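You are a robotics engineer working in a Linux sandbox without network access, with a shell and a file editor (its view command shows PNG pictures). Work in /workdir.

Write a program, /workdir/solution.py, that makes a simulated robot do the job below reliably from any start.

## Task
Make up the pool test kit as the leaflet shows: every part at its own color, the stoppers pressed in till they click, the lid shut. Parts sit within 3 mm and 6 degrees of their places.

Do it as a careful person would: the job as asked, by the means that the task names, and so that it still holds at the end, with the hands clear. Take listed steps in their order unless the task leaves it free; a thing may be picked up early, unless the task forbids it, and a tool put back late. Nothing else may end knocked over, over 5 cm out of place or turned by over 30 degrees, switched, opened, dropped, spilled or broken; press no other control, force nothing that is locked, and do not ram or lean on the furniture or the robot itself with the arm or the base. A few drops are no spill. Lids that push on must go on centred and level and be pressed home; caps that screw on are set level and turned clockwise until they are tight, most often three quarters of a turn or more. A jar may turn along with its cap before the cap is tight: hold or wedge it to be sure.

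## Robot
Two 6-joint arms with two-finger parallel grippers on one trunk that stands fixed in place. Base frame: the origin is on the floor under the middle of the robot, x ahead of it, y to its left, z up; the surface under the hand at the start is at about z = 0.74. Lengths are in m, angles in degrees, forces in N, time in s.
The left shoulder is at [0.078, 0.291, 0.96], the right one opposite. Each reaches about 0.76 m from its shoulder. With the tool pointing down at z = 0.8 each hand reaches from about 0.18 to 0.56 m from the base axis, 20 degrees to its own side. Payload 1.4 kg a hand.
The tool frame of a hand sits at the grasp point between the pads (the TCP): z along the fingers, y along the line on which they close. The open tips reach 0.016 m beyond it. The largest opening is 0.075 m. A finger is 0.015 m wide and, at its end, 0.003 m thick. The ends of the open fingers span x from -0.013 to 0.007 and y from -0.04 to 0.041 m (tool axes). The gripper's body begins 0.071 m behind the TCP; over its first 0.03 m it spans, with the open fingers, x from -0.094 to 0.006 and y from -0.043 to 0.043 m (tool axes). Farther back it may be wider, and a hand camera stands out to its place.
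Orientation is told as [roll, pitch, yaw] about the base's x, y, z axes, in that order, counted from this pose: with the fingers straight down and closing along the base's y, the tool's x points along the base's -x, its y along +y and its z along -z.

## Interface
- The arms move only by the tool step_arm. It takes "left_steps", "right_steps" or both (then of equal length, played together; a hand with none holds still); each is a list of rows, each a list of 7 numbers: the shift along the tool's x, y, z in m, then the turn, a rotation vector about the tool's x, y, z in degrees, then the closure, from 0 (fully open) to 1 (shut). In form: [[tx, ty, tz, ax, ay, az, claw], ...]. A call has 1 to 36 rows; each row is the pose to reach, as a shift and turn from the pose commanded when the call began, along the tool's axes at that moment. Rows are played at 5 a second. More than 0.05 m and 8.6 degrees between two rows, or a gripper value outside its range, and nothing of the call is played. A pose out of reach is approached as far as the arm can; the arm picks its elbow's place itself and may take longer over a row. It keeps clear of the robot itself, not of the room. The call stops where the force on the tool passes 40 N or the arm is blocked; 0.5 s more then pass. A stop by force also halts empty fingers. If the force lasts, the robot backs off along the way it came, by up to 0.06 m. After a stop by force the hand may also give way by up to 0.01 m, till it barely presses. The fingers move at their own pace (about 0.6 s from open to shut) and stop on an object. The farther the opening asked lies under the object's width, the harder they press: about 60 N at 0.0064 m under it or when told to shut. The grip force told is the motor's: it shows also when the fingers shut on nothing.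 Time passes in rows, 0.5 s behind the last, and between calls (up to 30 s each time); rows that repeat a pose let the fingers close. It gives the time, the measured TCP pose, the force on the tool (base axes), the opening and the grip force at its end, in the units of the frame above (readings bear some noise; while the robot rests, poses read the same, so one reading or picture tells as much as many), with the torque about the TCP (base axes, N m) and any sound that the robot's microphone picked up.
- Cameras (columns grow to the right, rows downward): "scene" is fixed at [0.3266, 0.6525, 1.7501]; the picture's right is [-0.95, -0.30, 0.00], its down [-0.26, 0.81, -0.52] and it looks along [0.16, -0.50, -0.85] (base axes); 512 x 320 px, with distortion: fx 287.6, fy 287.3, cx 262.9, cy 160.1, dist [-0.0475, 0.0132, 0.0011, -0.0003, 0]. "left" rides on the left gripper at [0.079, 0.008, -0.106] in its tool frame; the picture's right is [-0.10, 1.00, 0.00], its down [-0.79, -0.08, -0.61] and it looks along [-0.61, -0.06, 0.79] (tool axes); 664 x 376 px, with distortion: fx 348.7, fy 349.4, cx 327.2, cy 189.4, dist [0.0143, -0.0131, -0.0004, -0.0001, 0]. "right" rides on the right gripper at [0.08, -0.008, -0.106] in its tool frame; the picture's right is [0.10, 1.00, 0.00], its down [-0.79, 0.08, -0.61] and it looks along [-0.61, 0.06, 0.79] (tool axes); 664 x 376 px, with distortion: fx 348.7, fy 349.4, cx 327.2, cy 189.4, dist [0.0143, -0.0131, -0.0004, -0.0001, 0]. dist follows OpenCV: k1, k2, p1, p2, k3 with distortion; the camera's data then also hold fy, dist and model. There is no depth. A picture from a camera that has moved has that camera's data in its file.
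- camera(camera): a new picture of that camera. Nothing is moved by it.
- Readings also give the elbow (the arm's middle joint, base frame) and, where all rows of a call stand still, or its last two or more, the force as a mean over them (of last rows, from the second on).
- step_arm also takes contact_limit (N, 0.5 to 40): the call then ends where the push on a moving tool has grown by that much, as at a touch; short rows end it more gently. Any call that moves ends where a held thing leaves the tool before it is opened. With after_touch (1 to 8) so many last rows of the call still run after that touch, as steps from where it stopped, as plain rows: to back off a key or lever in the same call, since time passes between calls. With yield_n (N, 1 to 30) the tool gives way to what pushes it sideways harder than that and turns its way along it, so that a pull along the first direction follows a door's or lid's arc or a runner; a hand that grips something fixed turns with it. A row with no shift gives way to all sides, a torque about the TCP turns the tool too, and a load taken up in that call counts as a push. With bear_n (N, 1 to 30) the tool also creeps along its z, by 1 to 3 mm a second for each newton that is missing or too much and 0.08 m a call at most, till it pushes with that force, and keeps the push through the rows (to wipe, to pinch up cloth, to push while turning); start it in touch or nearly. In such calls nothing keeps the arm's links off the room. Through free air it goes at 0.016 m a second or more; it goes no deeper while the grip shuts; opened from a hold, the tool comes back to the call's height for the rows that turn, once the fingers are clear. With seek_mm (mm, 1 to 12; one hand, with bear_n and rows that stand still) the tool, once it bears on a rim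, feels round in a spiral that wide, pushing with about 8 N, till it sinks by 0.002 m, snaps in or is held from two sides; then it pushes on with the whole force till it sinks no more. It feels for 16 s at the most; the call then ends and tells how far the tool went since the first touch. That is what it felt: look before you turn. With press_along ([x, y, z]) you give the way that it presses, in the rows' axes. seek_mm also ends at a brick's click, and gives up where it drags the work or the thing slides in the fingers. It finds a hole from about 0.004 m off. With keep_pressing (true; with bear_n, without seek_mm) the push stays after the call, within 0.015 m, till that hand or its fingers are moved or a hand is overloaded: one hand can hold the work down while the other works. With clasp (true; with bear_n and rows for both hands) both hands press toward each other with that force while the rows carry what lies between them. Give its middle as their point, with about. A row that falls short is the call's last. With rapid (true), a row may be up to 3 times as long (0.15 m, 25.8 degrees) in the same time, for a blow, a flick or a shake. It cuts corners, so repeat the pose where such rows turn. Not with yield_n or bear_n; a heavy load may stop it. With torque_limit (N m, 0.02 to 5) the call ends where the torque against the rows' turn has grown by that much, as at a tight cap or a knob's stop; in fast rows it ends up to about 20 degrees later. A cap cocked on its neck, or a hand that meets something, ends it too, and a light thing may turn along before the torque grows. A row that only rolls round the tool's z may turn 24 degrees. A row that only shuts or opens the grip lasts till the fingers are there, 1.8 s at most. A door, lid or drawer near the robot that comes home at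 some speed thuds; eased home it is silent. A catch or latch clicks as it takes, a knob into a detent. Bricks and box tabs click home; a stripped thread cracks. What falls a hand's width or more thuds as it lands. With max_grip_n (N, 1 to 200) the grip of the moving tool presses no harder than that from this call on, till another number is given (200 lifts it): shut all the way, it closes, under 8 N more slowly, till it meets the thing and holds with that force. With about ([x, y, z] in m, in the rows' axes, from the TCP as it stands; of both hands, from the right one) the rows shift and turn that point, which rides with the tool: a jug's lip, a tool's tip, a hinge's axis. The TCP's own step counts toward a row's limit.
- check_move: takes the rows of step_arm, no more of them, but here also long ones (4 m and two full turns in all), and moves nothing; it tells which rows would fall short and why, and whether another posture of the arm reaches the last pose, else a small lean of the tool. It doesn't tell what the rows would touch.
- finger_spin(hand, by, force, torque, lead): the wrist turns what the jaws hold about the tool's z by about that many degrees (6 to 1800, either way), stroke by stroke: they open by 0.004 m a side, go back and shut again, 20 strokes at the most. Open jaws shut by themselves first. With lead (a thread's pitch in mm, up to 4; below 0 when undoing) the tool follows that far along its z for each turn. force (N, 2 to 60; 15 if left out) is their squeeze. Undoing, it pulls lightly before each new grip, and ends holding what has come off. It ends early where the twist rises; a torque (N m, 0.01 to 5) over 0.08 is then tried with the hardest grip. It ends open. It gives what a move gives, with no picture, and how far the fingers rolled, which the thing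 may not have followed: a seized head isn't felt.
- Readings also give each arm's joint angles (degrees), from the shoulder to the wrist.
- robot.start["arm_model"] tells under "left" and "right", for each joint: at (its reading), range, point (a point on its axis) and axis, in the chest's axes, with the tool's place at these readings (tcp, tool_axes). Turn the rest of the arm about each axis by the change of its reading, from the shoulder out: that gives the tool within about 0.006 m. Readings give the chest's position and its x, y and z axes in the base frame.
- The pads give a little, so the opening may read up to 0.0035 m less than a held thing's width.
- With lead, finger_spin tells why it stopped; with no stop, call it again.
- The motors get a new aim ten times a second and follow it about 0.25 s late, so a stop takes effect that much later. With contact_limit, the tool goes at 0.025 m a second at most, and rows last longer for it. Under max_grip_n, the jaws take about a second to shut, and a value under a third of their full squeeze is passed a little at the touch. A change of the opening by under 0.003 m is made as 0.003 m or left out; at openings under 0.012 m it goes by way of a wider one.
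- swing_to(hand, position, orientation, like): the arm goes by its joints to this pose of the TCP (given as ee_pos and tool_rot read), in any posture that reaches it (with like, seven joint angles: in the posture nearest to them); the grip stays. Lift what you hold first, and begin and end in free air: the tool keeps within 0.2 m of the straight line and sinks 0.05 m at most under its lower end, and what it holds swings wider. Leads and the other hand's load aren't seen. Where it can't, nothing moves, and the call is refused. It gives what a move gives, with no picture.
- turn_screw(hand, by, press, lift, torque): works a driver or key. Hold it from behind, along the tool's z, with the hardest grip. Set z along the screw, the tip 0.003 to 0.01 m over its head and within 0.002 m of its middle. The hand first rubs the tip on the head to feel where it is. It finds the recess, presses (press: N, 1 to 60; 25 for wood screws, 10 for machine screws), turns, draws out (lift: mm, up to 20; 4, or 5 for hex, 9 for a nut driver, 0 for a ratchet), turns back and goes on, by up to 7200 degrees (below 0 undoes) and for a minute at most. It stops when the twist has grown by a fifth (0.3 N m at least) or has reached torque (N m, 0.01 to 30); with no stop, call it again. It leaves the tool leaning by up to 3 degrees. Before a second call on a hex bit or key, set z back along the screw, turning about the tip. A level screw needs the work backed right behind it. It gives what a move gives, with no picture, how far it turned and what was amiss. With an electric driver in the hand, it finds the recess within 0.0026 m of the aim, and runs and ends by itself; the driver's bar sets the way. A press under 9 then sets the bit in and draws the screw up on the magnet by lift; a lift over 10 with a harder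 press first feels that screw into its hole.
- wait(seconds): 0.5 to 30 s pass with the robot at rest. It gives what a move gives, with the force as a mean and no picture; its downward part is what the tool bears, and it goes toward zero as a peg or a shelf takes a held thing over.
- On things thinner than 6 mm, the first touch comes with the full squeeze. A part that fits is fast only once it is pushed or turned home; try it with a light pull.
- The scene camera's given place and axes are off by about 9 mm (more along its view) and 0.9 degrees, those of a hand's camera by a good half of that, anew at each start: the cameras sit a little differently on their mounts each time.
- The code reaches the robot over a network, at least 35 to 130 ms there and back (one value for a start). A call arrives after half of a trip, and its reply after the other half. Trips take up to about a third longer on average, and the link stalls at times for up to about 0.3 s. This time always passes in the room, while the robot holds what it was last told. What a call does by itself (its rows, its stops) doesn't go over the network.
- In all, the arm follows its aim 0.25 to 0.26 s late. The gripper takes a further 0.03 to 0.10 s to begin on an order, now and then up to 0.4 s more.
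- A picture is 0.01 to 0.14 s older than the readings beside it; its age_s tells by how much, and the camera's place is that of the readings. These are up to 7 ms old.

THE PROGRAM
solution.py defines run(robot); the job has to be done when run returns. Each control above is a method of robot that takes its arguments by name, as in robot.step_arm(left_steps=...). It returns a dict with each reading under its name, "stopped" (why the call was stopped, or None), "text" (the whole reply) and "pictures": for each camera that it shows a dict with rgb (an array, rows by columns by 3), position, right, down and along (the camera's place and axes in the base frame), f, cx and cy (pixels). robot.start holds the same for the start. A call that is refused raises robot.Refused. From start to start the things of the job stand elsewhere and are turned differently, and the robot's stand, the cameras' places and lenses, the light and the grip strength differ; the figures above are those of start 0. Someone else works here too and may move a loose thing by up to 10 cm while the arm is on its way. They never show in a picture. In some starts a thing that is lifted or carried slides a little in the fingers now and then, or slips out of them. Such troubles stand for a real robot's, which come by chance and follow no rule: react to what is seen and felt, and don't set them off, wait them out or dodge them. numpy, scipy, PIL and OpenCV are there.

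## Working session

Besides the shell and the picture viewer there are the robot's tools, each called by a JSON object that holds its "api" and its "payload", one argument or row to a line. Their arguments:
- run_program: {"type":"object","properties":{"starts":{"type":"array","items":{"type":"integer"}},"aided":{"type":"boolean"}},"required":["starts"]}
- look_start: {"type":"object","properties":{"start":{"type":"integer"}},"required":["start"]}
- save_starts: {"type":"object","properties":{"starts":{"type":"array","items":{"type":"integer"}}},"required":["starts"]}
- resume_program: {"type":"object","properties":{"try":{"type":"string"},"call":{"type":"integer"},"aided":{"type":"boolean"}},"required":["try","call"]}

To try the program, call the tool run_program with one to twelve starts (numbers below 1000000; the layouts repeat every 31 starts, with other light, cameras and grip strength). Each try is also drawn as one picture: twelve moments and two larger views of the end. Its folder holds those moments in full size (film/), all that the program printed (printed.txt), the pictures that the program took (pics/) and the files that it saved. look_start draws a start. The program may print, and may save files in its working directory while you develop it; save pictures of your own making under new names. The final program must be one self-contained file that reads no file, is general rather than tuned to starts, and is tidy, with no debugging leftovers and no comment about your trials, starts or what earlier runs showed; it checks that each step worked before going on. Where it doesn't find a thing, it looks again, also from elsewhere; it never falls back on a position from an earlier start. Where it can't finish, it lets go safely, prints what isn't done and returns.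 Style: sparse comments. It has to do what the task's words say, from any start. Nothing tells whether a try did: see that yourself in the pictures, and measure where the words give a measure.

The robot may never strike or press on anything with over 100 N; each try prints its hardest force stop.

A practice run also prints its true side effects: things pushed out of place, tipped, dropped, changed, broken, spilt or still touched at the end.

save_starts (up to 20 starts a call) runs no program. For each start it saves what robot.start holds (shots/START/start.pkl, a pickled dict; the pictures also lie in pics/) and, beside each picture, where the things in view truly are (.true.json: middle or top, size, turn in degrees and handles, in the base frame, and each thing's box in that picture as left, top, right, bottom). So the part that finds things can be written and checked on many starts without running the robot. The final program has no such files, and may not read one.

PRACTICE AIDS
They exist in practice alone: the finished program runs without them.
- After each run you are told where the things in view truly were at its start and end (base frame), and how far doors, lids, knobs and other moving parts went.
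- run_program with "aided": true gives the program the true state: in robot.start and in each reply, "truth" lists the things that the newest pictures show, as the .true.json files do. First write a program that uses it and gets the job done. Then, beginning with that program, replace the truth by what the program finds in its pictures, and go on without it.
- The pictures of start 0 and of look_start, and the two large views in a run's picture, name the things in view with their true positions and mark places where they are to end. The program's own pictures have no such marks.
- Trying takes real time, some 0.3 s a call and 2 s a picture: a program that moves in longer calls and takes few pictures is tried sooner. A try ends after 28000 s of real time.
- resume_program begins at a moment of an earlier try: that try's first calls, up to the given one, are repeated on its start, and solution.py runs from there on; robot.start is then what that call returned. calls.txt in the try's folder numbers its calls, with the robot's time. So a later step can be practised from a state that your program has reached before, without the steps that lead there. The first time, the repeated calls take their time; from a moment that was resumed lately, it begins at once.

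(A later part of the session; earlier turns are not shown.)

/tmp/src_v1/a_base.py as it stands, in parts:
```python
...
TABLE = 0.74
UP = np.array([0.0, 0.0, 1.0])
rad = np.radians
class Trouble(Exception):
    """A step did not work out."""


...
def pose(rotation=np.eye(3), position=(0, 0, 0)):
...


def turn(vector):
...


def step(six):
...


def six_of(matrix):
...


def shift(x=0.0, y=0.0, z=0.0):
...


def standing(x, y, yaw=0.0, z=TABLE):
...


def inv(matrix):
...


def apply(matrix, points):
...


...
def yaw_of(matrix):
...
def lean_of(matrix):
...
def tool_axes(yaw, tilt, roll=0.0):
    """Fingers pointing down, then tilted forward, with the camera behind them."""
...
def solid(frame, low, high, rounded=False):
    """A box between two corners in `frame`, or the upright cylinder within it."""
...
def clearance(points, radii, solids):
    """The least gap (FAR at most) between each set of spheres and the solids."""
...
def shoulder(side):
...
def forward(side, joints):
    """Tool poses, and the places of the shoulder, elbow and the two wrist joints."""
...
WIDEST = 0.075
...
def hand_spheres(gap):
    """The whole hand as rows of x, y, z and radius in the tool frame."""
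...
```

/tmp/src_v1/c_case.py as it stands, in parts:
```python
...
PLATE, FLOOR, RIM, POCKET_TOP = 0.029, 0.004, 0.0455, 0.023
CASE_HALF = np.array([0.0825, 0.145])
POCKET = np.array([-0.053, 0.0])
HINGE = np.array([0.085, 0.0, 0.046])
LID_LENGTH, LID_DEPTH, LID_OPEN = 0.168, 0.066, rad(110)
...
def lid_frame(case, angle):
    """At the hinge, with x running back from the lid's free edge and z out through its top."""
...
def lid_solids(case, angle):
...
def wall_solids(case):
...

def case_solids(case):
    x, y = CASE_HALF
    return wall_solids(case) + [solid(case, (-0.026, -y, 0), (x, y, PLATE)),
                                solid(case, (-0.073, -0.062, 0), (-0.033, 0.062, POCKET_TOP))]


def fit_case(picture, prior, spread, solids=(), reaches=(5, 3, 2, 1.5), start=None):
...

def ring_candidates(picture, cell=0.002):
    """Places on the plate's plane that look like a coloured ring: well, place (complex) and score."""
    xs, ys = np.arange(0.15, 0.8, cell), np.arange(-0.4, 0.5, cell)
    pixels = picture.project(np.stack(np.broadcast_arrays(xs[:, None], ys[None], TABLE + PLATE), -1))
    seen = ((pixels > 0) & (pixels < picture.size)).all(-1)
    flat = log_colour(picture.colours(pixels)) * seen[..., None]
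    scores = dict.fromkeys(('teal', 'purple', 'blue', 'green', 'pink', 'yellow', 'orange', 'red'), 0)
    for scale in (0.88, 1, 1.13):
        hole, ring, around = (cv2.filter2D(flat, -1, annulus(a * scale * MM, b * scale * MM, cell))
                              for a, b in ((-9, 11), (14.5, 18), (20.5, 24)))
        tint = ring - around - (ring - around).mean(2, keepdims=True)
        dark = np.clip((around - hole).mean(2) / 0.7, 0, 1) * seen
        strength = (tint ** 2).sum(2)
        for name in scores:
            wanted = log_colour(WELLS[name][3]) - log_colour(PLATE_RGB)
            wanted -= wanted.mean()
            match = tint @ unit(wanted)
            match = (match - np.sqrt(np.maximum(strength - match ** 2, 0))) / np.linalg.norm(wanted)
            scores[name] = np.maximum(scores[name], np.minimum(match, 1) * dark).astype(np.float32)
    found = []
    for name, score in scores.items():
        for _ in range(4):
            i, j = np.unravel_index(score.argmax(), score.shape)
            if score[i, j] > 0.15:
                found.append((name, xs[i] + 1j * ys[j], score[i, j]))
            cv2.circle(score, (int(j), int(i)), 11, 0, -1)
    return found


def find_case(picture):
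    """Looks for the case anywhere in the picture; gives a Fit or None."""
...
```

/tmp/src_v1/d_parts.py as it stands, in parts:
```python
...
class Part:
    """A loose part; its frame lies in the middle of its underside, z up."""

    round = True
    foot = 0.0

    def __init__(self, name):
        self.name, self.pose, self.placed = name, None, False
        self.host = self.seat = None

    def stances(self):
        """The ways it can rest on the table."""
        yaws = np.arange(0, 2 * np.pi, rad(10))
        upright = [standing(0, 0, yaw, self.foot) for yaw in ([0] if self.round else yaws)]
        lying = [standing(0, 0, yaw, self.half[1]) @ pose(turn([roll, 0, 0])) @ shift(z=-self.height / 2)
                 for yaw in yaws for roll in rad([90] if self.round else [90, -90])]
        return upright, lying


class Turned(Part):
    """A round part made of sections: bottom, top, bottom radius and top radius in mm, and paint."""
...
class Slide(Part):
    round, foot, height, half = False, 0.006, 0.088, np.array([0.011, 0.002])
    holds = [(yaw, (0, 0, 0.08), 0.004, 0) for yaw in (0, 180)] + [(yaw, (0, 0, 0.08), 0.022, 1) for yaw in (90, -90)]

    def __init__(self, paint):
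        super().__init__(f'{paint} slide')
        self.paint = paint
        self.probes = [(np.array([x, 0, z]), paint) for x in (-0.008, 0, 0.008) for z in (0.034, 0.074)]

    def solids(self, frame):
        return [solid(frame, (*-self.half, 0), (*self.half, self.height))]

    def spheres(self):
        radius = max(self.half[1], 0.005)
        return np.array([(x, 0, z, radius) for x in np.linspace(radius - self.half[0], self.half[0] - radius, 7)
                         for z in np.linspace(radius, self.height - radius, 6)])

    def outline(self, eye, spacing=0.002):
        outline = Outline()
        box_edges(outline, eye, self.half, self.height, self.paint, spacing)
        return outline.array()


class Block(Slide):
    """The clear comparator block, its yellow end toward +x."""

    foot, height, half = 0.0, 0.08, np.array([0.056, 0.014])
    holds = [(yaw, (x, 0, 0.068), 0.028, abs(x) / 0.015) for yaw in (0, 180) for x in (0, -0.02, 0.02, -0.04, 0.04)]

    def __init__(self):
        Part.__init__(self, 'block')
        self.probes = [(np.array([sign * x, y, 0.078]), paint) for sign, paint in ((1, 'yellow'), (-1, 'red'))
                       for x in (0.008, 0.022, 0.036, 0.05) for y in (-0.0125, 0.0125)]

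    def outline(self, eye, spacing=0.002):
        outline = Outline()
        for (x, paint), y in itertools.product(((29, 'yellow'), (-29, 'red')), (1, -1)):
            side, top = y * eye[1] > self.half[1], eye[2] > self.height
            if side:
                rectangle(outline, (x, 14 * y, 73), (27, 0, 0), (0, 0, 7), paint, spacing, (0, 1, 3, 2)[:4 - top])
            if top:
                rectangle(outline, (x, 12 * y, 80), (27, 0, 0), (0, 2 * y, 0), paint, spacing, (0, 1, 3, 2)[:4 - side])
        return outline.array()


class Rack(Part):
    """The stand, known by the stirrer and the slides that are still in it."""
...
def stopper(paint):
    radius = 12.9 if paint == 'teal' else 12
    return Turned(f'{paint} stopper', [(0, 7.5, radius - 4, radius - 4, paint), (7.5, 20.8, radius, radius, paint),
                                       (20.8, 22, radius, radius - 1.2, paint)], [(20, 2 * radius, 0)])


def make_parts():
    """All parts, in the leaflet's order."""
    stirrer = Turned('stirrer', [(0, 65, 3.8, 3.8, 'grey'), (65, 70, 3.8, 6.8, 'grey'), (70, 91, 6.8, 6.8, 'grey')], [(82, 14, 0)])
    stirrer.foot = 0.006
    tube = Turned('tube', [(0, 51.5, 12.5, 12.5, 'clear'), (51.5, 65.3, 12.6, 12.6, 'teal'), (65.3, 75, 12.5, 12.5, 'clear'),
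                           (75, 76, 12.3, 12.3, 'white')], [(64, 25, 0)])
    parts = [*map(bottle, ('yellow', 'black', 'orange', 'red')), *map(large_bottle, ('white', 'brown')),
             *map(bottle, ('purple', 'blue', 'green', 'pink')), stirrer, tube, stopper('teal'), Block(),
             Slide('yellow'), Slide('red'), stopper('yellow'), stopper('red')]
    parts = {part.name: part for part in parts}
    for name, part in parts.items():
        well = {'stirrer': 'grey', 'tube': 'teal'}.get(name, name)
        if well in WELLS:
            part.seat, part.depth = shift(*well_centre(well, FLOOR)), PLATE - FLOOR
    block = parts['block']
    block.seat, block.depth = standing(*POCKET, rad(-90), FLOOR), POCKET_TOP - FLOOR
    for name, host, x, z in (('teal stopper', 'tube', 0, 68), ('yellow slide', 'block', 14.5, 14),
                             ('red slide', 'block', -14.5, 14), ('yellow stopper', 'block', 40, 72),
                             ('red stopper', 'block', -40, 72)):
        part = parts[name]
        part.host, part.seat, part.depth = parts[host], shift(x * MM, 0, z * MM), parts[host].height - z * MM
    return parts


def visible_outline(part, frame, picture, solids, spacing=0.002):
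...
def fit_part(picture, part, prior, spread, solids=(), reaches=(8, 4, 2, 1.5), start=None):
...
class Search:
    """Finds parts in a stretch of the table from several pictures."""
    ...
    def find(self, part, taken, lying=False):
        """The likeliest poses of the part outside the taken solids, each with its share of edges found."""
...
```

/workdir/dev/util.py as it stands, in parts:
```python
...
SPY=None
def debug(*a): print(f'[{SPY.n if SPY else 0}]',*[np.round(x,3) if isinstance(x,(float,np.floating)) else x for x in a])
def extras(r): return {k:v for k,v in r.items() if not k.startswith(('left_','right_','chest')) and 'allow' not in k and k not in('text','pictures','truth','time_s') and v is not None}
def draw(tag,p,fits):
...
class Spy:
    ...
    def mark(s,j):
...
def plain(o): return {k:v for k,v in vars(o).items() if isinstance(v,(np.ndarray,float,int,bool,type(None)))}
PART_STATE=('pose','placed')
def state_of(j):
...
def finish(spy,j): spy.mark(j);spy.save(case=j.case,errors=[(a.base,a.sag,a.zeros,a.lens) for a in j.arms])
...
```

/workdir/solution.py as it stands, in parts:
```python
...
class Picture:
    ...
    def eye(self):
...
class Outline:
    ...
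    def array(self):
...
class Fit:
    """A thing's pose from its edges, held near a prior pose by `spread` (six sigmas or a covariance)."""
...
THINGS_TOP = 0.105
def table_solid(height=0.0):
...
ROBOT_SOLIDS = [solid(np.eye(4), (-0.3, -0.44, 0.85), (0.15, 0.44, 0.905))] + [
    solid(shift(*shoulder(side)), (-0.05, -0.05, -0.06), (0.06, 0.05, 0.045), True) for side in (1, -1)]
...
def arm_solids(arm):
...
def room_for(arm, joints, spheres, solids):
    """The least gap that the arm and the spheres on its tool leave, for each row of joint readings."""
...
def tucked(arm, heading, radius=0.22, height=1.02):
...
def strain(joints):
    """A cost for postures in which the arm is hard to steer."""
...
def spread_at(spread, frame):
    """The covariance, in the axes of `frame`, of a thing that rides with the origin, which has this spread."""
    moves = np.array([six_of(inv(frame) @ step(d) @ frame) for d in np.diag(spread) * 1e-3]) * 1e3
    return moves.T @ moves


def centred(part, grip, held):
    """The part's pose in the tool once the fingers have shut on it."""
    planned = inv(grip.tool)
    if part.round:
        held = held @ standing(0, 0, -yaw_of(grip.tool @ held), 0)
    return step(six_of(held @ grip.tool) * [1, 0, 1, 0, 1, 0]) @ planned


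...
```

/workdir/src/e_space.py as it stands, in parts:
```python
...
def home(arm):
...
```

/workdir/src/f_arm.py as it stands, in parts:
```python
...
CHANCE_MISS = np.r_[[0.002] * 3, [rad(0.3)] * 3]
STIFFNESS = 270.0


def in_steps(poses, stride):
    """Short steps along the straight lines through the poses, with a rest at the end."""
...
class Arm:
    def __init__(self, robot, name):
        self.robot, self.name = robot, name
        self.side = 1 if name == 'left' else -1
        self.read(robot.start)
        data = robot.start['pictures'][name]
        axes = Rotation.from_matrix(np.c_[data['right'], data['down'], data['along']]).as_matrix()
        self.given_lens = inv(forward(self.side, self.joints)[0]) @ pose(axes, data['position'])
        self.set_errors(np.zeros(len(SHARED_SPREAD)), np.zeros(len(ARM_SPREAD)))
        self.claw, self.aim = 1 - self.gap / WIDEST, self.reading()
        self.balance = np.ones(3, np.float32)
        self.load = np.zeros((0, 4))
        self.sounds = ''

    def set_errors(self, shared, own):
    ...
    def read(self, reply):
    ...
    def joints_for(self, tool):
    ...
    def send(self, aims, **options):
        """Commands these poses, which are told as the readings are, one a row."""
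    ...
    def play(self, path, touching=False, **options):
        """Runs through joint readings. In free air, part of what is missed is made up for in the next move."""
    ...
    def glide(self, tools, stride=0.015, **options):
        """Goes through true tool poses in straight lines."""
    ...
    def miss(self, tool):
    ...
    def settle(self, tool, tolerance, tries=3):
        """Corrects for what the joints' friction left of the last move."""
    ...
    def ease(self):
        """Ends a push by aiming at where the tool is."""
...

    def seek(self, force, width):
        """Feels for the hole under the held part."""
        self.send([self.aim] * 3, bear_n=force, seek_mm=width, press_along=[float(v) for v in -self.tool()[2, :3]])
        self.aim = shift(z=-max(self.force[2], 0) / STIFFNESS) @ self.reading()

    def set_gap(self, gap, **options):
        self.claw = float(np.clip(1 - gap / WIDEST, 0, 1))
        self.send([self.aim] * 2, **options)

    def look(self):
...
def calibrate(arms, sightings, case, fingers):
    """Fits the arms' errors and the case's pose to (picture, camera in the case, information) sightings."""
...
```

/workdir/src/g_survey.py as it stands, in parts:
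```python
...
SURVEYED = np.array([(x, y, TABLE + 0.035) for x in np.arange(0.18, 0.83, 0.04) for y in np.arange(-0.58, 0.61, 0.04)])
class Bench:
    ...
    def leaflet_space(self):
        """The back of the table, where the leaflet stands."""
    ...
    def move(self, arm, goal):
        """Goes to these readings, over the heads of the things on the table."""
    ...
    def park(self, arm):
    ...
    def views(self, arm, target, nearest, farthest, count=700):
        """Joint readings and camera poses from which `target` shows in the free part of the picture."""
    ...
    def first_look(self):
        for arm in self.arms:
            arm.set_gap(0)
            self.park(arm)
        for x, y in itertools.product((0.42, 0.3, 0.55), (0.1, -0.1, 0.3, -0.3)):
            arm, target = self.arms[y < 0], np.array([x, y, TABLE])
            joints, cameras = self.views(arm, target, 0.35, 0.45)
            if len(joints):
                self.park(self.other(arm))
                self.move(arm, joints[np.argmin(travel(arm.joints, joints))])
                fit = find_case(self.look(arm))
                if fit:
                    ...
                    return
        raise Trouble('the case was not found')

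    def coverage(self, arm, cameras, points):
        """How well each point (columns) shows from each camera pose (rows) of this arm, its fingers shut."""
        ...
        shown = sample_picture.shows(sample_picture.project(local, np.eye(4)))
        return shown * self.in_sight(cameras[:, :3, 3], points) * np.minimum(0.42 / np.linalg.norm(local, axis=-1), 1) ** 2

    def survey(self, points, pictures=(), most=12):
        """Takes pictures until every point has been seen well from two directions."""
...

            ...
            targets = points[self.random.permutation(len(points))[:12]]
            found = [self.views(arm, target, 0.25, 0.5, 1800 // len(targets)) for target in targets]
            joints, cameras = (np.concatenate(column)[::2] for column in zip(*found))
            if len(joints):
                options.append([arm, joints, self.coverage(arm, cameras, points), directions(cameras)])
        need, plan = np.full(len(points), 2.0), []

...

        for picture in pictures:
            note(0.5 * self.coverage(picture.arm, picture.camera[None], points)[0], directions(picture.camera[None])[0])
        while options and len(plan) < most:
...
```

```bash
cd /workdir && cat > src/h_plan.py <<'E'
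# ---------------------------------------------------------------- choosing grips

PAD = np.array([-0.002, 0.0, 0.006])
TILTS = np.arange(-50, 71, 5)
CARRY = THINGS_TOP + 0.005


class Grip:
    """A way to hold a part: the tool's pose in the part's frame."""

    def __init__(self, tool, width, cost=0.0):
        self.tool, self.width, self.cost = tool, width, cost


def grips_for(part, holds):
    grips = []
    for (yaw, point, width, cost), tilt in itertools.product(holds, TILTS):
        tool = pose(tool_axes(rad(yaw), rad(tilt)), point) @ shift(*-PAD)
        spheres = hand_spheres(width + 0.012)
        if clearance(apply(tool, spheres[:, :3]), spheres[:, 3], part.solids(np.eye(4))) > 0.002 * (width > 0) - 0.001:
            grips.append(Grip(tool, width, cost + max(0, 15 - tilt) / 15 + max(0, tilt - 30) / 20))
    return grips


def laden_ways(tools, bottom, depth):
    """Ways to leave with the part, as costs and world shifts: straight up, or also back."""
    rise = max(TABLE + CARRY - bottom, depth + 0.025, 0.04)
    free = max(depth + 0.01, 0.35 * rise)
    ways = [(0.0, [(0, 0), (0, 0.25 * rise), (0, 0.6 * rise), (0, rise)]),
            (0.5, [(0, 0), (0, free), (0.015, 0.6 * free + 0.4 * rise), (0.04, rise)])]
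    if not depth:
        ways += [(1.5, [(0, 0), (0.03, 0.007), (0.07, 0.012), (0.1, rise)])]
    back = np.cross(UP, tools[:, :3, 1])
    return [(cost, np.stack([b * back + u * UP for b, u in way], 1)) for cost, way in ways]


def empty_ways(tools):
    """Ways for the open hand to leave, ending where its camera sees the part well."""
    out, back = -tools[:, :3, 2], np.cross(UP, tools[:, :3, 1])
    spheres = hand_spheres(0.04)
    lowest = (apply(tools, spheres[:, :3])[..., 2] - spheres[:, 3]).min(1) + 0.085 * out[:, 2]
    rise = np.maximum(TABLE + CARRY - lowest, 0)[:, None]
    end = 0.085 * out + rise * (UP + 0.5 * back)
    return [(0.0, np.stack([0 * out, 0.025 * out, 0.055 * out, end], 1)),
            (0.5, np.stack([0 * out, 0 * out + 0.025 * UP, end * (0.3 + 0.6 * UP), end], 1))]


class Reach:
    """An arm's way to a grip: the tool's pose, the fingers' opening, and the shifts that lead away from it."""

    def __init__(self, cost=np.inf, tool=None, opening=0.0, empty=None, laden=None):
        self.cost, self.tool, self.opening, self.empty, self.laden = cost, tool, opening, empty, laden
        self.drop, self.lid_lowered = 0.0, False


def cheapest(arm, tools, ways, gaps, solids, wanted):
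    """For each tool pose the cost, the shifts and the opening of its best way out."""
    costs, chosen, openings = np.full(len(tools), np.inf), np.zeros((len(tools), 4, 3)), np.zeros(len(tools))
    for extra, shifts in ways:
        joints = arm.joints_for(pose(position=shifts) @ tools[:, None])
        effort = extra + 0.2 * strain(joints).max(1)
        for gap, penalty in gaps:
            keep = np.flatnonzero(effort + penalty < costs)
            if len(keep):
                room = room_for(arm, joints[keep], hand_spheres(round(gap, 3)), solids).min(1)
                cost = effort[keep] + penalty + np.where(room > 0.0005, 4 * np.maximum(0, 1 - room / wanted) ** 2, np.inf)
                better = keep[cost < costs[keep]]
                costs[keep] = np.minimum(cost, costs[keep])
                chosen[better], openings[better] = shifts[better], gap
    return costs, chosen, openings


def reaches(arm, part, frame, grips, solids, socket=(), depth=0.0, taking=True, skew=0.0):
    """The best Reach for each grip on the part at `frame`, where it is sunk `depth` deep in the `socket` solids.

    With a skew the hand comes at an angle, and the shutting fingers turn the part on the table.
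    """
    spins = np.array([standing(0, 0, a, 0) for a in (np.arange(0, 2 * np.pi, rad(10)) if part.round else [0])])
    owner = np.repeat(np.arange(len(grips)), len(spins))
    in_part = np.array([grip.tool for grip in grips])[owner]
    tools = frame @ np.tile(spins, (len(grips), 1, 1)) @ in_part
    tools[:, :3, :3] = turn(skew * UP) @ tools[:, :3, :3]
    widths = np.array([grip.width for grip in grips])[owner]
    joints = arm.joints_for(tools)
    costs = 0.6 * strain(joints) + 0.3 * abs(joints[:, 5])
    usable = np.flatnonzero(np.isfinite(costs) & (abs(tools[:, 2, 1]) < 0.25) & (tools[:, 2, 2] < -0.2))
    best, body = [Reach() for _ in grips], part.spheres()
    around = [*solids, *socket, table_solid()]
    wanted = 0.012 if taking else 0.006
    for width in set(widths[usable]):
        mine = usable[widths[usable] == width]
        mine = mine[room_for(arm, joints[mine], hand_spheres(round(width + 0.006, 3)), around) > 0.0005]
        if not len(mine):
            continue
        gaps = [(width + 0.024, 0), (width + 0.012, 1)] if taking else [(width + 0.01, 0), (width + 0.006, 0.5)]
        coming, empty, openings = cheapest(arm, tools[mine], empty_ways(tools[mine]), [(0.074, 0)] if skew else gaps,
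                                           around + part.solids(frame) * bool(skew), wanted)
        centres = apply(tools[mine] @ inv(in_part[mine]), body[:, :3])[:, None]
        ways = [(np.where(clearance(centres + shifts[:, int(not skew):, None], body[:, 3], solids).min(1) > 0.001,
                          cost, np.inf), shifts)
                for cost, shifts in laden_ways(tools[mine], (centres[..., 2] - body[:, 3]).min(), depth)]
        going, laden, _ = cheapest(arm, tools[mine], ways, [(width, 0)], around, wanted)
        for k, cost, *rest in zip(mine, costs[mine] + coming + going, openings, empty, laden):
            if cost < best[owner[k]].cost:
                best[owner[k]] = Reach(cost, tools[k], *rest)
    return best


def costs_of(options):
    return np.array([option.cost for option in options])


def better_of(first, second, extra, **marks):
    """Grip by grip the cheaper Reach, where those of `second` cost `extra` more and carry the marks."""
    for reach in second:
        vars(reach).update(marks, cost=reach.cost + extra)
    return [min(pair, key=lambda reach: reach.cost) for pair in zip(first, second)]


def tab_tool(case, angle, tilt):
    """The tool's pose for pinching the lid's tab across its width, so that the tab can swivel in the fingers."""
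    return pose(tool_axes(yaw_of(case), tilt), apply(lid_frame(case, angle), TAB_PINCH)) @ shift(z=-0.009)


def lid_path(arm, case, angles, solids):
    """Tool poses that lead the lid through as many of these angles as the arm can, and their cost."""
    tilts, totals, tools = rad(np.arange(10, 71, 5)), [], []
    for angle in angles:
        tools.append(tab_tool(case, angle, tilts))
        backs = (0, 0.02) if totals else (0, 0.03, 0.07)
        joints = arm.joints_for(np.array([tools[-1] @ shift(z=-back) for back in backs]))
        room = room_for(arm, np.nan_to_num(joints), hand_spheres(0.066), solids + lid_solids(case, angle)[:-1])
        cost = np.where(room > 0.002, strain(joints) + np.maximum(0, 1 - room / 0.012), np.inf).max(0)
        cost = cost + abs(tilts - rad(45))
        if totals:
            before = np.pad(totals[-1], 1, constant_values=np.inf)
            cost = cost + np.min([before[:-2] + 0.3, before[1:-1], before[2:] + 0.3], 0)
        if not np.isfinite(cost.min()):
            break
        totals.append(cost)
    path, near = [], np.ones(len(tilts), bool)
    for total, choices in reversed(list(zip(totals, tools))):
        k = np.where(near, total, np.inf).argmin()
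        path.insert(0, choices[k])
        near = abs(np.arange(len(tilts)) - k) <= 1
    return path, totals[-1].min() / len(totals) if totals else np.inf


E
cat > src/i_job.py <<'E'
# ---------------------------------------------------------------- finding the parts

SEARCH_ORDER = ('yellow', 'orange', 'red', 'purple', 'blue', 'green', 'pink', 'black', 'brown', 'rack', 'block',
                'tube', 'white', 'teal stopper', 'yellow stopper', 'red stopper')
SURE, LIKELY = 0.68, 0.5


class Scene(Bench):
    """Where the parts are."""

    def __init__(self, robot):
        super().__init__(robot)
        self.parts = make_parts()
        self.rack = Rack(self.parts)

    def things(self, *without):
        return [piece for part in (*self.parts.values(), self.rack)
                if part.pose is not None and not part.lost and part not in without for piece in part.solids(part.pose)]

    def base_of(self, part):
        return part.host.pose if part.host else self.case

    def seat_of(self, part):
        return self.base_of(part) @ part.seat

    def set_case(self, frame):
        self.case = standing(*frame[:2, 3], yaw_of(frame))
        for part in self.parts.values():
            if part.placed:
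                part.pose = self.seat_of(part)

    def note(self, thing, frame):
        thing.pose, thing.lost = frame, False
        if thing is self.rack:
            for part, place in self.rack.members.items():
                self.note(part, frame @ place)
        if frame[1, 3] > self.case[1, 3] - 0.12:
            self.free_depth = max(self.free_depth, apply(inv(self.case), frame[:3, 3])[0] + 0.055)

    def searcher(self, pictures, middle=None, radius=1.0):
        low, high = np.array([0.12, -0.66]), np.array([0.88, 0.66])
        if middle is not None:
            low, high = np.maximum(low, middle[:2] - radius), np.minimum(high, middle[:2] + radius)
        opaque = self.things(self.parts['block'], self.parts['tube'], self.rack, *self.rack.members)
        return Search(pictures, low, high, self.screens() + [case_box(self.case)] + opaque)

    def candidates(self, search, thing, lying=False):
        taken = self.things(thing) + [case_box(self.case)]
        found = search.find(thing, taken)
        if lying and thing is not self.rack:
            found += [(share - 0.05, frame) for share, frame in search.find(thing, taken, True)]
        return sorted(found, key=lambda result: -result[0])

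    def look_around(self, middle, radius, most):
        grid = np.linspace(-radius, radius, 7)
        points = np.array([(middle[0] + x, middle[1] + y, TABLE + 0.035) for x in grid for y in grid])
        return self.survey(points[clearance(points[:, None], 0.0, [case_box(self.case)]) > 0], sharp=0.28, most=most)

    def pin_down(self, thing, found, lying=False):
        """Takes the best candidate if it is beyond doubt, or else the one that a closer look bears out."""
        debug(' candidates', thing.name, [(round(s, 2), f[:2, 3].round(3).tolist(), round(lean_of(f), 1)) for s, f in found[:3]])
        if found and found[0][0] > SURE and all(
                share < found[0][0] - 0.12 or np.linalg.norm(frame[:3, 3] - found[0][1][:3, 3]) < 0.03
                for share, frame in found[1:]):
            self.note(thing, found[0][1])
            return
        closer = []
        for share, frame in found[:3]:
            if share > max(0.25, found[0][0] - 0.25) and not any(share > SURE for share, _ in closer):
                middle = apply(frame, thing.height / 2 * UP)
                pictures = self.look_around(middle, 0.02, 3)
                if pictures:
                    closer += self.candidates(self.searcher(pictures, middle, 0.11), thing, lying)[:1]
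        debug(' closer', [(round(s, 2), f[:2, 3].round(3).tolist()) for s, f in closer])
        share, frame = max(closer + found[:1], key=lambda result: result[0], default=(0, None))
        if share > LIKELY:
            self.note(thing, frame)

    def find_parts(self):
        self.survey(SURVEYED, self.pictures)
        search = self.searcher(self.pictures[:])
        things = [self.parts.get(name, self.rack) for name in SEARCH_ORDER]
        for thing in things:
            self.pin_down(thing, self.candidates(search, thing))
            if not thing.lost and thing.name not in ('block', 'tube'):
                search.screens += thing.solids(thing.pose)
        for thing in things:
            if thing.lost:
                self.find_again(thing)

    def find_again(self, part):
        """Looks near where the part was last, then ever farther."""
        thing = self.rack if part in self.rack.members else part
        thing.lost, pictures = True, []
        for radius in (1.0, 1.0) if thing.pose is None else (0.12, 0.25, 1.0):
            if radius < 1:
                middle = apply(thing.pose, thing.height / 2 * UP)
                pictures += self.look_around(middle, radius, 6)
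                search = self.searcher(pictures, middle, radius + 0.1)
            else:
                pictures += self.survey(SURVEYED)
                search = self.searcher(pictures)
            self.pin_down(thing, self.candidates(search, thing, True), True)
            if not thing.lost:
                part.sought = True
                return
        raise Stuck(f'the {thing.name} was not found')

    def free_spots(self, room, count):
        """Well spread places among the parts' first places that are clear and handy."""
        cells = np.array([(x, y, TABLE + 0.015) for x in np.arange(0.2, 0.6, 0.02) for y in np.arange(-0.5, 0.5, 0.02)])
        inside = [cv2.pointPolygonTest(self.work_area, (float(x), float(y)), True) > room - 0.035 for x, y, _ in cells]
        reach = np.min([np.linalg.norm((cells - shoulder(arm.side))[:, :2], axis=1) for arm in self.arms], 0)
        shadow = solid(self.case, (-CASE_HALF[0], -CASE_HALF[1], 0), (0.5, CASE_HALF[1], RIM))
        clear = clearance(cells[:, None], room - 0.02, self.things() + [shadow]) > 0.02
        cells = cells[inside & clear & (reach > 0.2) & (reach < 0.46)]
        spots = list(cells[np.argsort(np.linalg.norm(cells - self.case[:3, 3], axis=1))[:1]])
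        while 0 < len(spots) < min(count, len(cells)):
            spots.append(cells[np.argmax(np.min([np.linalg.norm(cells - spot, axis=1) for spot in spots], 0))])
        return [shift(x, y, TABLE) for x, y, _ in spots]

    def mark_work_area(self):
        corners = apply(self.case, np.array([(x, y, 0) for x in (-0.1, 0.1) for y in (-0.16, 0.16)]))
        places = [part.pose[:3, 3] for part in self.parts.values()]
        self.work_area = cv2.convexHull(np.float32(np.r_[corners, places][:, :2]))


# ---------------------------------------------------------------- planning

EASY, RELAY_COST, LID_COST = 6.0, 4.0, 4.0
LID_ANGLES = rad(np.arange(110, -1, -5))
LOWERED_STEPS = 18


class Planner(Scene):
    def surroundings(self, arm, part, lid=LID_OPEN, other_joints=None):
        other = self.other(arm)
        return (self.things(part, part.host, self.rack) + ROBOT_SOLIDS + [self.leaflet_space()]
                + lid_solids(self.case, lid) + arm_solids(other, home(other) if other_joints is None else other_joints))

    def socket(self, part):
        return case_solids(self.case) + (part.host.solids(part.host.pose) if part.host else [])

    def table_reaches(self, arm, part, frame, grips, solids, skew=0.0):
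        solids, rack = solids + self.socket(part), self.rack.solids(self.rack.pose)
        if part in self.rack.members:
            return reaches(arm, part, frame, grips, solids, rack, self.rack.height)
        return reaches(arm, part, frame, grips, solids + rack, skew=skew)

    def pick_reaches(self, arm, part, grips):
        def with_solids(solids):
            found = self.table_reaches(arm, part, part.pose, grips, solids)
            for skew in part.skews if costs_of(found).min() > 2 and lean_of(part.pose) < 0.3 else ():
                found = better_of(found, self.table_reaches(arm, part, part.pose, grips, solids, rad(skew)),
                                  1 + abs(skew) / 12)
            return found

        found = with_solids(self.surroundings(arm, part))
        if (costs_of(found) + costs_of(grips)).min() > LID_COST:
            other = self.other(arm)
            path, _ = self.way_for_lid(other, LID_ANGLES[:LOWERED_STEPS])
            if len(path) > LOWERED_STEPS / 2:
                solids = self.surroundings(arm, part, LID_ANGLES[len(path) - 1], other.joints_for(path[-1]))
                found = better_of(found, with_solids(solids), LID_COST, lid_lowered=True)
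        return found

    def seat_reaches(self, arm, part, grips):
        solids = self.surroundings(arm, part) + self.rack.solids(self.rack.pose)
        found = [Reach() for _ in grips]
        for drop, cost in part.drops:
            raised = reaches(arm, part, shift(z=drop) @ self.seat_of(part), grips, solids, self.socket(part),
                             part.depth - drop, False)
            found = better_of(found, raised, cost, drop=drop)
        return found

    def way_for_lid(self, arm, angles):
        other = self.other(arm)
        solids = self.things() + ROBOT_SOLIDS + wall_solids(self.case) + arm_solids(other, home(other)) + [table_solid()]
        return lid_path(arm, self.case, angles, solids)

    def first_hop(self, part, grips, entry):
        """Chooses among all arms and grips, which cost `entry` to get, and where to bring the part with it.

        Where no grip suits the seat, the part is first stood on the table and gripped anew.
        Gives the choice's index, the Reach for letting go, and whether that is at the seat.
        """
        own = np.tile(costs_of(grips), len(self.arms))
        stations = [[reach for arm in self.arms for reach in self.seat_reaches(arm, part, grips)]]
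        onward = costs_of(stations[0])[None]
        for lying in (False, True):
            if (entry + own + onward).min() > (40 if lying else EASY + RELAY_COST / 2):
                for spot in self.free_spots(max(part.half[0], lying * part.height / 2) + 0.035, 4 if lying else 7):
                    for stance in part.stances(30)[lying] if lying or part.stands else ():
                        stations.append([reach for arm in self.arms for reach in self.table_reaches(
                            arm, part, spot @ stance, grips, self.surroundings(arm, part))])
                costs = onward = np.array([costs_of(station) for station in stations])
                rest = np.r_[0, np.full(len(costs) - 1, np.inf)]
                for _ in range(4):
                    onward = costs + rest[:, None]
                    rest[1:] = RELAY_COST + (costs[1:] + own + onward.min(0)).min(1)
        totals = entry + own + onward
        station, choice = np.unravel_index(totals.argmin(), totals.shape)
        debug(' plan', totals.min(), 'entry', entry[choice], 'own', own[choice], 'station', station, len(stations))
        if not np.isfinite(totals.min()):
            raise Stuck(f'no grip brings the {part.name} to its place')
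        return choice, stations[station][choice], station == 0


# ---------------------------------------------------------------- the job

def spread_at(spread, frame):
    """The covariance, in the axes of `frame`, of a thing that rides with the origin, which has this spread."""
    moves = np.array([six_of(inv(frame) @ step(d) @ frame) for d in np.diag(spread) * 1e-3]) * 1e3
    return moves.T @ moves


def centred(part, grip, held):
    """The part's pose in the tool once the fingers have shut on it."""
    if part.round:
        held = held @ standing(0, 0, -yaw_of(grip.tool @ held), 0)
    return step(six_of(held @ grip.tool) * [1, 0, 1, 0, 1, 0]) @ inv(grip.tool)


def shifted(tool, shifts):
    return [shift(*offset) @ tool for offset in shifts]


class Job(Planner):
    def __init__(self, robot):
        super().__init__(robot)
        self.carrier = self.held = self.width = None
        self.lid_holder, self.lid_way = None, []

    # ---- seeing at close range

    def sight(self, picture, part, prior, solids):
        """The part near where it should be, or None."""
        lean = 0.04 if part in self.rack.members else 0.005
        world = np.r_[0.006, 0.006, 0.0015, lean, lean, 0.1]
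        middle = shift(*apply(prior, part.height / 2 * UP * (lean_of(prior) > 0.5)))
        spread = spread_at(world, inv(middle) @ prior)
        fit = fit_part(picture, part, prior, spread, solids, (16, 8, 4, 2, 1.5))
        draw('see', picture, [fit])
        debug(' seen', fit.share, fit.hits, six_of(inv(prior) @ fit.pose) * 1e3)
        return fit.pose @ standing(0, 0, -yaw_of(inv(prior) @ fit.pose) * part.round, 0), fit

    def measure_held(self, picture, part):
        """Corrects the part's pose in the fingers, where it may have slid."""
        def fit_from(held, spread):
            return Fit(picture, picture.tool @ held, spread_at(spread, held),
                       lambda frame: visible_outline(part, frame, picture, []), paint_edge,
                       np.zeros_like(picture.hand), (16, 8, 4, 2, 1.5))

        fit = fit_from(self.held, np.r_[0.002, 0.001, 0.002, rad([1, 2, 1])])
        debug(' held', fit.share, fit.hits, six_of(inv(picture.tool @ self.held) @ fit.pose) * 1e3)
        if fit.share < 0.6:
            down = -picture.tool[2, :3]
            others = [fit_from(shift(*slid * down) @ pose(turn([0, swing, 0])) @ self.held, np.r_[0.003, 0.001, 0.003, rad([1, 4, 1])])
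                      for slid in (0, 0.006, 0.012, 0.018) for swing in rad([0, 12, -12])]
            best = max(others, key=lambda other: other.hits)
            if best.hits > 1.3 * fit.hits + 4 and best.share > 0.45:
                fit = best
                debug(' slid', fit.share, fit.hits, six_of(inv(picture.tool @ self.held) @ fit.pose) * 1e3)
        if fit.share > 0.25:
            held = inv(picture.tool) @ fit.pose
            self.held = held @ standing(0, 0, -yaw_of(inv(self.held) @ held) * part.round, 0)
        return fit

    def sight_base(self, picture, part, frame):
        """The pose of what takes the part, the case or its host, as this picture shows it."""
        in_view = part.solids(frame)
        rings = fit_case(picture, self.case, np.r_[[0.004] * 3, [0.01] * 3], in_view + self.things(part), (16, 8, 4, 2, 1.5))
        debug(' case', rings.share, rings.hits, six_of(inv(self.case) @ rings.pose) * 1e3)
        if rings.tried > 30 and rings.share < 0.5:
            self.find_case_again()
            raise Trouble('the case was not where it had been')
        change = six_of(inv(self.case) @ rings.pose)
        if rings.hits > 60 and (np.linalg.norm(change[:2]) > 0.004 or abs(change[5]) > rad(1)):
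            self.set_case(rings.pose)
        if not part.host:
            draw('base', picture, [rings])
            return rings.pose
        prior = rings.pose @ part.host.seat
        host = fit_part(picture, part.host, prior, np.r_[0.001, 0.001, 0.0005, 0.015, 0.015, 0.001 if part.host.round else 0.01],
                        in_view + self.things(part, part.host) + case_solids(self.case))
        debug(' host', host.share, host.hits, six_of(inv(prior) @ host.pose) * 1e3)
        draw('base', picture, [rings, host])
        return host.pose if host.share > 0.35 else prior

    def find_case_again(self):
        arm = self.carrier or self.arms[0]
        self.back_off(arm)
        joints, _ = self.views(arm, apply(self.case, PLATE * UP), 0.3, 0.45)
        for goal in [arm.joints, *joints[:6]]:
            self.move(arm, goal)
            fit = find_case(self.look(arm))
            if fit:
                self.set_case(fit.pose)
                return
        raise Stuck('the case was not found again')

    # ---- taking and placing

    def back_off(self, arm):
        """Leaves by the way that the hand came."""
        way, arm.way_out = [tool for tool in arm.way_out if tool[2, 3] > arm.tool()[2, 3] + 0.004], []
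        if way:
            arm.glide(way)

    def still_held(self):
        return self.carrier.gap > 0.0015 and -0.0055 < self.carrier.gap - self.width < 0.004

    def check_held(self):
        if not self.still_held():
            raise Trouble('the part is not in the fingers')

    def fetch(self, part):
        grips = grips_for(part, part.holds)
        options = [reach for arm in self.arms for reach in self.pick_reaches(arm, part, grips)]
        choice, _, _ = self.first_hop(part, grips, costs_of(options))
        arm, grip, reach = self.arms[choice // len(grips)], grips[choice % len(grips)], options[choice]
        debug(part.name, arm.name, 'tilt', np.degrees(np.arccos(-grip.tool[2, 2])), grip.width, 'lid', reach.lid_lowered, 'open', reach.opening)
        if reach.lid_lowered:
            self.park(arm)
            self.lower_lid(self.other(arm), LID_ANGLES[:LOWERED_STEPS])
        else:
            self.park(self.other(arm))
        arm.claw = 1 - reach.opening / WIDEST
        self.move(arm, arm.joints_for(shift(*reach.empty[-1]) @ reach.tool))
        screens = self.things(part) + wall_solids(self.case) + self.screens()
        sought, part.sought = part.sought, False
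        seen, fit = self.sight(arm.look(), part, part.pose, screens)
        if fit.share < 0.45 or fit.hits < 10:
            if not sought:
                part.lost = True
                raise Trouble(f'the {part.name} was not where it had been')
            seen = part.pose
        change = six_of(inv(part.pose) @ seen)
        if np.linalg.norm(change[:3]) > 0.012 or np.linalg.norm(change[3:]) > rad(12):
            self.note(part, seen)
            raise Trouble(f'the {part.name} had moved')
        tool = seen @ inv(part.pose) @ reach.tool
        part.lost, arm.way_out = True, shifted(tool, reach.empty)
        arm.glide(arm.way_out[-2::-1])
        arm.settle(tool, 0.002)
        seen, fit = self.sight(arm.look(), part, seen, screens)
        if fit.share < 0.15 and not sought:
            raise Trouble(f'the {part.name} was not between the fingers')
        if fit.share > 0.6:
            tool = seen @ inv(part.pose) @ reach.tool
            arm.settle(tool, 0.0025)
        self.held = centred(part, grip, inv(arm.tool()) @ tool @ inv(grip.tool))
        arm.set_gap(0, max_grip_n=part.squeeze)
        debug(' gap', arm.gap * 1e3, arm.grip, arm.force)
        self.carrier, self.width = arm, grip.width
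        if not self.still_held():
            self.carrier = None
            arm.set_gap(reach.opening)
            raise Trouble(f'the fingers missed the {part.name}')
        self.rack.members.pop(part, None)
        body = part.spheres()
        arm.load = np.c_[apply(self.held, body[:, :3]), body[:, 3]]
        arm.way_out = shifted(tool, reach.laden)
        self.back_off(arm)

    def let_go(self, part, reach):
        arm = self.carrier
        arm.ease()
        part.pose, part.lost = arm.tool() @ self.held, False
        self.carrier, arm.load = None, np.zeros((0, 4))
        arm.way_out = shifted(arm.tool(), reach.empty)
        arm.set_gap(reach.opening)
        self.back_off(arm)

    def deliver(self, part):
        arm = self.carrier
        picture = arm.look()
        self.check_held()
        draw('held', picture, [self.measure_held(picture, part)])
        if self.lid_holder:
            tool = arm.tool()
            self.move(arm, tucked(arm, rad(25) * arm.side, 0.34, max(tool[2, 3], 0.92), lean_of(tool * -1)))
            self.raise_lid()
        grips = [Grip(inv(self.held), self.width), *grips_for(part, part.holds)]
        entry = np.full(len(self.arms) * len(grips), np.inf)
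        entry[self.arms.index(arm) * len(grips)] = 0
        _, reach, at_seat = self.first_hop(part, grips, entry)
        goal = reach.tool @ self.held
        self.park(self.other(arm))
        way = shifted(reach.tool, reach.laden)
        self.move(arm, arm.joints_for(way[-1]))
        arm.way_out = way
        if at_seat:
            self.insert(arm, part, reach, inv(self.base_of(part)) @ goal)
        else:
            arm.glide(way[-2:0:-1] + [shift(z=0.012) @ reach.tool])
            self.measure_held(arm.look(), part)
            self.check_held()
            arm.glide([shift(z=0.004) @ goal @ inv(self.held), shift(z=-0.007) @ goal @ inv(self.held)], 0.005, touching=True)
            debug(' set', arm.miss(goal @ inv(self.held)) * 1e3)
            self.let_go(part, reach)
            part.pose = shift(*(part.pose - goal)[:2, 3]) @ goal

    def aim_at_seat(self, arm, part, goal, height):
        """Lines the held part up over its place by sight; gives the tool's pose for the goal."""
        picture = arm.look()
        self.check_held()
        fit = self.measure_held(picture, part)
        draw('put', picture, [fit])
        base = self.sight_base(picture, part, picture.tool @ self.held)
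        debug(' rel', six_of(inv(base @ goal) @ picture.tool @ self.held) * 1e3)
        tool = base @ goal @ inv(self.held)
        arm.glide([shift(z=height) @ tool])
        arm.settle(shift(z=height) @ tool, 0.001)
        return tool

    def lower_into(self, arm, tool, height, enough):
        """Lowers the tool to this height over its goal, feeling round if the part catches before `enough`."""
        arm.glide([shift(z=height) @ tool], 0.006, touching=True)
        angles = np.linspace(0, 2 * np.pi, 9)
        for radius in (0.003, 0.005, 0.007, None):
            debug(' down', arm.miss(tool) * 1e3, arm.force, extras(arm.reply))
            if -arm.miss(tool)[2] < enough or not radius:
                return -arm.miss(tool)[2] < enough
            circle = [shift(radius * np.cos(a), radius * np.sin(a), height) @ tool for a in angles]
            arm.play(arm.joints_for(np.array(circle + [shift(z=height) @ tool] * 2)), touching=True)

    def press_till_click(self, arm, tool):
        for depth in np.arange(0.02, 0.12, 0.008):
            if 'snap' in arm.sounds or 'click' in arm.sounds or arm.force[2] > 29:
                break
            arm.send(in_steps([arm.aim, forward(arm.side, arm.joints_for(shift(z=-depth) @ tool))[0]], 0.008))
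            debug(' press', depth, arm.miss(tool) * 1e3, arm.force, arm.sounds)
        return 'snap' in arm.sounds or 'click' in arm.sounds

    def insert(self, arm, part, reach, goal):
        rim = part.depth - reach.drop
        arm.glide([tool for tool in arm.way_out[-2::-1] if tool[2, 3] > reach.tool[2, 3] + rim + 0.02]
                  + [shift(z=rim + 0.02) @ reach.tool])
        self.aim_at_seat(arm, part, goal, rim + 0.005)
        arm.sounds = ''
        for _ in range(3):
            tool = self.aim_at_seat(arm, part, goal, rim + 0.003)
            if (self.lower_into(arm, tool, max(rim - 0.014, -0.007), rim - 0.004)
                    and self.lower_into(arm, tool, -0.007 * (not reach.drop), 0.005)):
                break
            arm.glide([shift(z=rim + 0.008) @ tool])
        else:
            raise Trouble(f'the {part.name} did not go in')
        self.check_held()
        clicked = part.clicks and self.press_till_click(arm, tool)
        self.let_go(part, reach)
        part.pose = self.seat_of(part)
        if part.clicks and not clicked:
            self.press_home(part)
        self.check_seated(arm, part)

    def press_home(self, part):
        """Presses on the part's top with the shut fingertips."""
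        grips = grips_for(part, [(0, (0, 0, part.height + 0.0095), 0.0, 0)])
        options = [(grip.cost + reach.cost, arm, reach) for arm in self.arms for grip, reach in zip(grips, reaches(
            arm, part, part.pose, grips, self.surroundings(arm, part), self.socket(part), part.depth, False))]
        cost, arm, reach = min(options, key=lambda option: option[0])
        if not np.isfinite(cost):
            raise Stuck(f'the {part.name} cannot be pressed home')
        self.park(self.other(arm))
        arm.claw = 1.0
        self.move(arm, arm.joints_for(shift(*reach.empty[-1]) @ reach.tool))
        seen, fit = self.sight(arm.look(), part, part.pose, self.things(part))
        tool = shift(*(seen - part.pose)[:2, 3] * (fit.share > 0.45)) @ reach.tool
        arm.way_out, arm.sounds = shifted(tool, reach.empty), ''
        arm.glide([arm.way_out[-2], shift(z=0.01) @ tool])
        arm.settle(shift(z=0.01) @ tool, 0.0015)
        arm.glide([shift(z=-0.012) @ tool], 0.006, touching=True)
        if part.clicks and not self.press_till_click(arm, tool):
            print(f'No click was heard from the {part.name}.')
        arm.ease()
        self.back_off(arm)
        return arm

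    def check_seated(self, arm, part):
        picture = arm.look()
        seat = self.sight_base(picture, part, part.pose) @ part.seat
        fit = fit_part(picture, part, seat, np.r_[0.002, 0.002, 0.004, 0.03, 0.03, 0.001 if part.round else 0.02],
                       self.things(part, part.host) + self.socket(part))
        draw('done', picture, [fit])
        debug(' done', fit.share, fit.hits, six_of(inv(seat) @ fit.pose) * 1e3)
        part.placed = True

    def recover(self, part):
        """Brings the hands clear after a step has failed, and notes what has become of the part."""
        arm = self.carrier
        if arm:
            arm.read(arm.robot.wait(seconds=1))
            if not self.still_held():
                part.pose = standing(*apply(arm.tool() @ self.held, part.height / 2 * UP)[:2])
                self.carrier, arm.load = None, np.zeros((0, 4))
        for arm in self.arms:
            self.back_off(arm)
        if self.lid_holder and not self.carrier:
            self.park(self.other(self.lid_holder))
            self.raise_lid()

    def install(self, part):
        for _ in range(16):
            try:
                if self.carrier:
                    self.deliver(part)
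                elif part.lost:
                    self.find_again(part)
                else:
                    self.fetch(part)
            except Trouble as trouble:
                print(f'{part.name}: {trouble}; trying again.')
                self.recover(part)
            if part.placed:
                return
        raise Stuck(f'the {part.name} could not be put in its place')

    # ---- the lid

    def lower_lid(self, arm, angles):
        """Pinches the tab and leads the lid through these angles, as far as the arm can."""
        path, _ = self.way_for_lid(arm, angles)
        arm.claw = 0.0
        way = [path[0] @ shift(z=-back) for back in (0, 0.03, 0.07)]
        self.move(arm, arm.joints_for(way[-1]))
        arm.way_out = way
        arm.glide(way[-2::-1])
        arm.settle(path[0], 0.002)
        arm.set_gap(0, max_grip_n=15)
        debug(' tab', arm.gap, len(path))
        if abs(arm.gap - TAB_WIDTH) > 0.006:
            arm.set_gap(WIDEST)
            raise Trouble('the fingers missed the tab')
        self.lid_holder, self.lid_way, self.lid, arm.way_out = arm, path, angles[len(path) - 1], []
        arm.glide(path[1:], 0.012, touching=True)
        debug(' led', arm.gap, arm.miss(path[-1]) * 1e3, arm.force, extras(arm.reply))

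    def release_lid(self):
        arm, self.lid_holder = self.lid_holder, None
        arm.ease()
        arm.set_gap(0.066)
        away = arm.tool() @ shift(z=-0.02)
        arm.glide([away, shift(z=max(0.03, TABLE + 0.15 - away[2, 3])) @ away], 0.008)
        debug(' released', arm.sounds)

    def raise_lid(self):
        arm = self.lid_holder
        arm.glide(self.lid_way[-2::-1], 0.012, touching=True)
        debug(' raised', arm.gap, arm.miss(self.lid_way[0]) * 1e3, arm.force, extras(arm.reply))
        self.lid = LID_OPEN
        self.release_lid()
        self.park(arm)

    def shut_lid(self):
        ways = [(*self.way_for_lid(arm, LID_ANGLES), arm) for arm in self.arms]
        _, _, arm = min(ways, key=lambda way: way[1] - len(way[0]))
        self.park(self.other(arm))
        arm.sounds = ''
        self.lower_lid(arm, LID_ANGLES)
        if self.lid < 0.01:
            arm.glide([shift(z=-0.006) @ self.lid_way[-1]], 0.004, touching=True)
        self.release_lid()
        self.lid = 0.0
        draw('lid', arm.look(), [])
        self.park(arm)


E
python3 - <<'E'
def sub(f,a,b,n=1):
    s=open(f).read(); assert a in s,(f,a); open(f,'w').write(s.replace(a,b,n))
sub('src/a_base.py','''    """A step did not work out."""
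''','''    """A step did not work out and may be tried again."""


class Stuck(Exception):
    """The job cannot go on."""
''')
sub('src/c_case.py',"HINGE = np.array([0.085, 0.0, 0.046])","HINGE = np.array([0.084, 0.0, 0.0455])\nTAB_PINCH, TAB_WIDTH = np.array([-0.179, 0.0, 0.009]), 0.05")
sub('src/c_case.py','''def case_solids(case):''','''def case_box(case):
    return solid(case, (*-CASE_HALF, 0), (*CASE_HALF, RIM))


def case_solids(case):''')
sub('src/d_parts.py','''    round = True
    foot = 0.0

    def __init__(self, name):
        self.name, self.pose, self.placed = name, None, False
        self.host = self.seat = None

    def stances(self):
        """The ways it can rest on the table."""
        yaws = np.arange(0, 2 * np.pi, rad(10))''','''    round, stands, clicks = True, True, False
    foot, squeeze = 0.0, 40
    skews = ()
    # How far above its seat it may be let go, and the cost of that.
    drops = ((0.0, 0), (0.011, 2.5))

    def __init__(self, name):
        self.name, self.pose = name, None
        self.lost, self.sought, self.placed = True, False, False
        self.host = self.seat = None

    def stances(self, spacing=10):
        """The ways it can rest on the table."""
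        yaws = rad(np.arange(0, 360, spacing))''')
sub('src/d_parts.py','''    holds = [(yaw, (0, 0, 0.08), 0.004, 0)''','''    stands, drops = False, ((0.006, 0), (0.014, 1), (0.022, 2), (0.03, 3.5))
    holds = [(yaw, (0, 0, 0.08), 0.004, 0)''')
sub('src/d_parts.py','''    holds = [(yaw, (x, 0, 0.068)''','''    stands, drops, skews = True, ((0.0, 0),), (12, -12, 24, -24, 36, -36)
    holds = [(yaw, (x, 0, 0.068)''')
sub('src/d_parts.py','''    return Turned(f'{paint} stopper', [(0, 7.5, radius - 4, radius - 4, paint), (7.5, 20.8, radius, radius, paint),
                                       (20.8, 22, radius, radius - 1.2, paint)], [(20, 2 * radius, 0)])
''','''    part = Turned(f'{paint} stopper', [(0, 7.5, radius - 4, radius - 4, paint), (7.5, 20.8, radius, radius, paint),
                                       (20.8, 22, radius, radius - 1.2, paint)], [(20, 2 * radius, 0)])
    part.clicks, part.squeeze, part.drops = True, 60, ((0.0, 0),)
    return part
''')
sub('src/d_parts.py',"    stirrer.foot = 0.006\n","    stirrer.foot, stirrer.stands = 0.006, False\n")
sub('src/d_parts.py',"('yellow slide', 'block', 14.5, 14)","('yellow slide', 'block', 14.5, 8)")
sub('src/d_parts.py',"('red slide', 'block', -14.5, 14)","('red slide', 'block', -14.5, 8)")
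s=open('src/f_arm.py').read()
a=s.index('    def seek(');b=s.index('    def set_gap(')
s=s[:a]+s[b:]
s=s.replace("STIFFNESS = 270.0\n","").replace("        self.load = np.zeros((0, 4))\n        self.sounds = ''\n","        self.load, self.way_out, self.sounds = np.zeros((0, 4)), [], ''\n")
open('src/f_arm.py','w').write(s)
sub('src/g_survey.py','def coverage(self, arm, cameras, points):','def coverage(self, arm, cameras, points, sharp):')
sub('src/g_survey.py','np.minimum(0.42 / np.linalg.norm(local','np.minimum(sharp / np.linalg.norm(local')
sub('src/g_survey.py','def survey(self, points, pictures=(), most=12):','def survey(self, points, pictures=(), sharp=0.42, most=12):')
sub('src/g_survey.py','self.views(arm, target, 0.25, 0.5, 1800','self.views(arm, target, 0.6 * sharp, 0.5, 1800')
sub('src/g_survey.py','self.coverage(arm, cameras, points), dir','self.coverage(arm, cameras, points, sharp), dir')
sub('src/g_survey.py','picture.camera[None], points)[0]','picture.camera[None], points, sharp)[0]')
sub('src/g_survey.py',"raise Trouble('the case was not found')","raise Stuck('the case was not found')")
E
cat > src/j_run.py <<'E'
def run(robot):
    robot = Spy(robot)
    job = Job(robot)
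    try:
        job.first_look()
        job.calibrate()
        job.find_parts()
        job.mark_work_area()
        for part in job.parts.values():
            SPY.mark(job)
            job.install(part)
        job.shut_lid()
    except (Stuck, Trouble) as problem:
        print(f'Stopped: {problem}.')
    finally:
        finish(robot, job)


E
sed -i "s/PART_STATE=('pose','placed')/PART_STATE=('pose','placed','lost','sought')/" dev/util.py; : > dev/none.py; ./build.sh dev/none.py && python3 -m pyflakes solution.py 2>/dev/null | head
```

```text
(no output)
```

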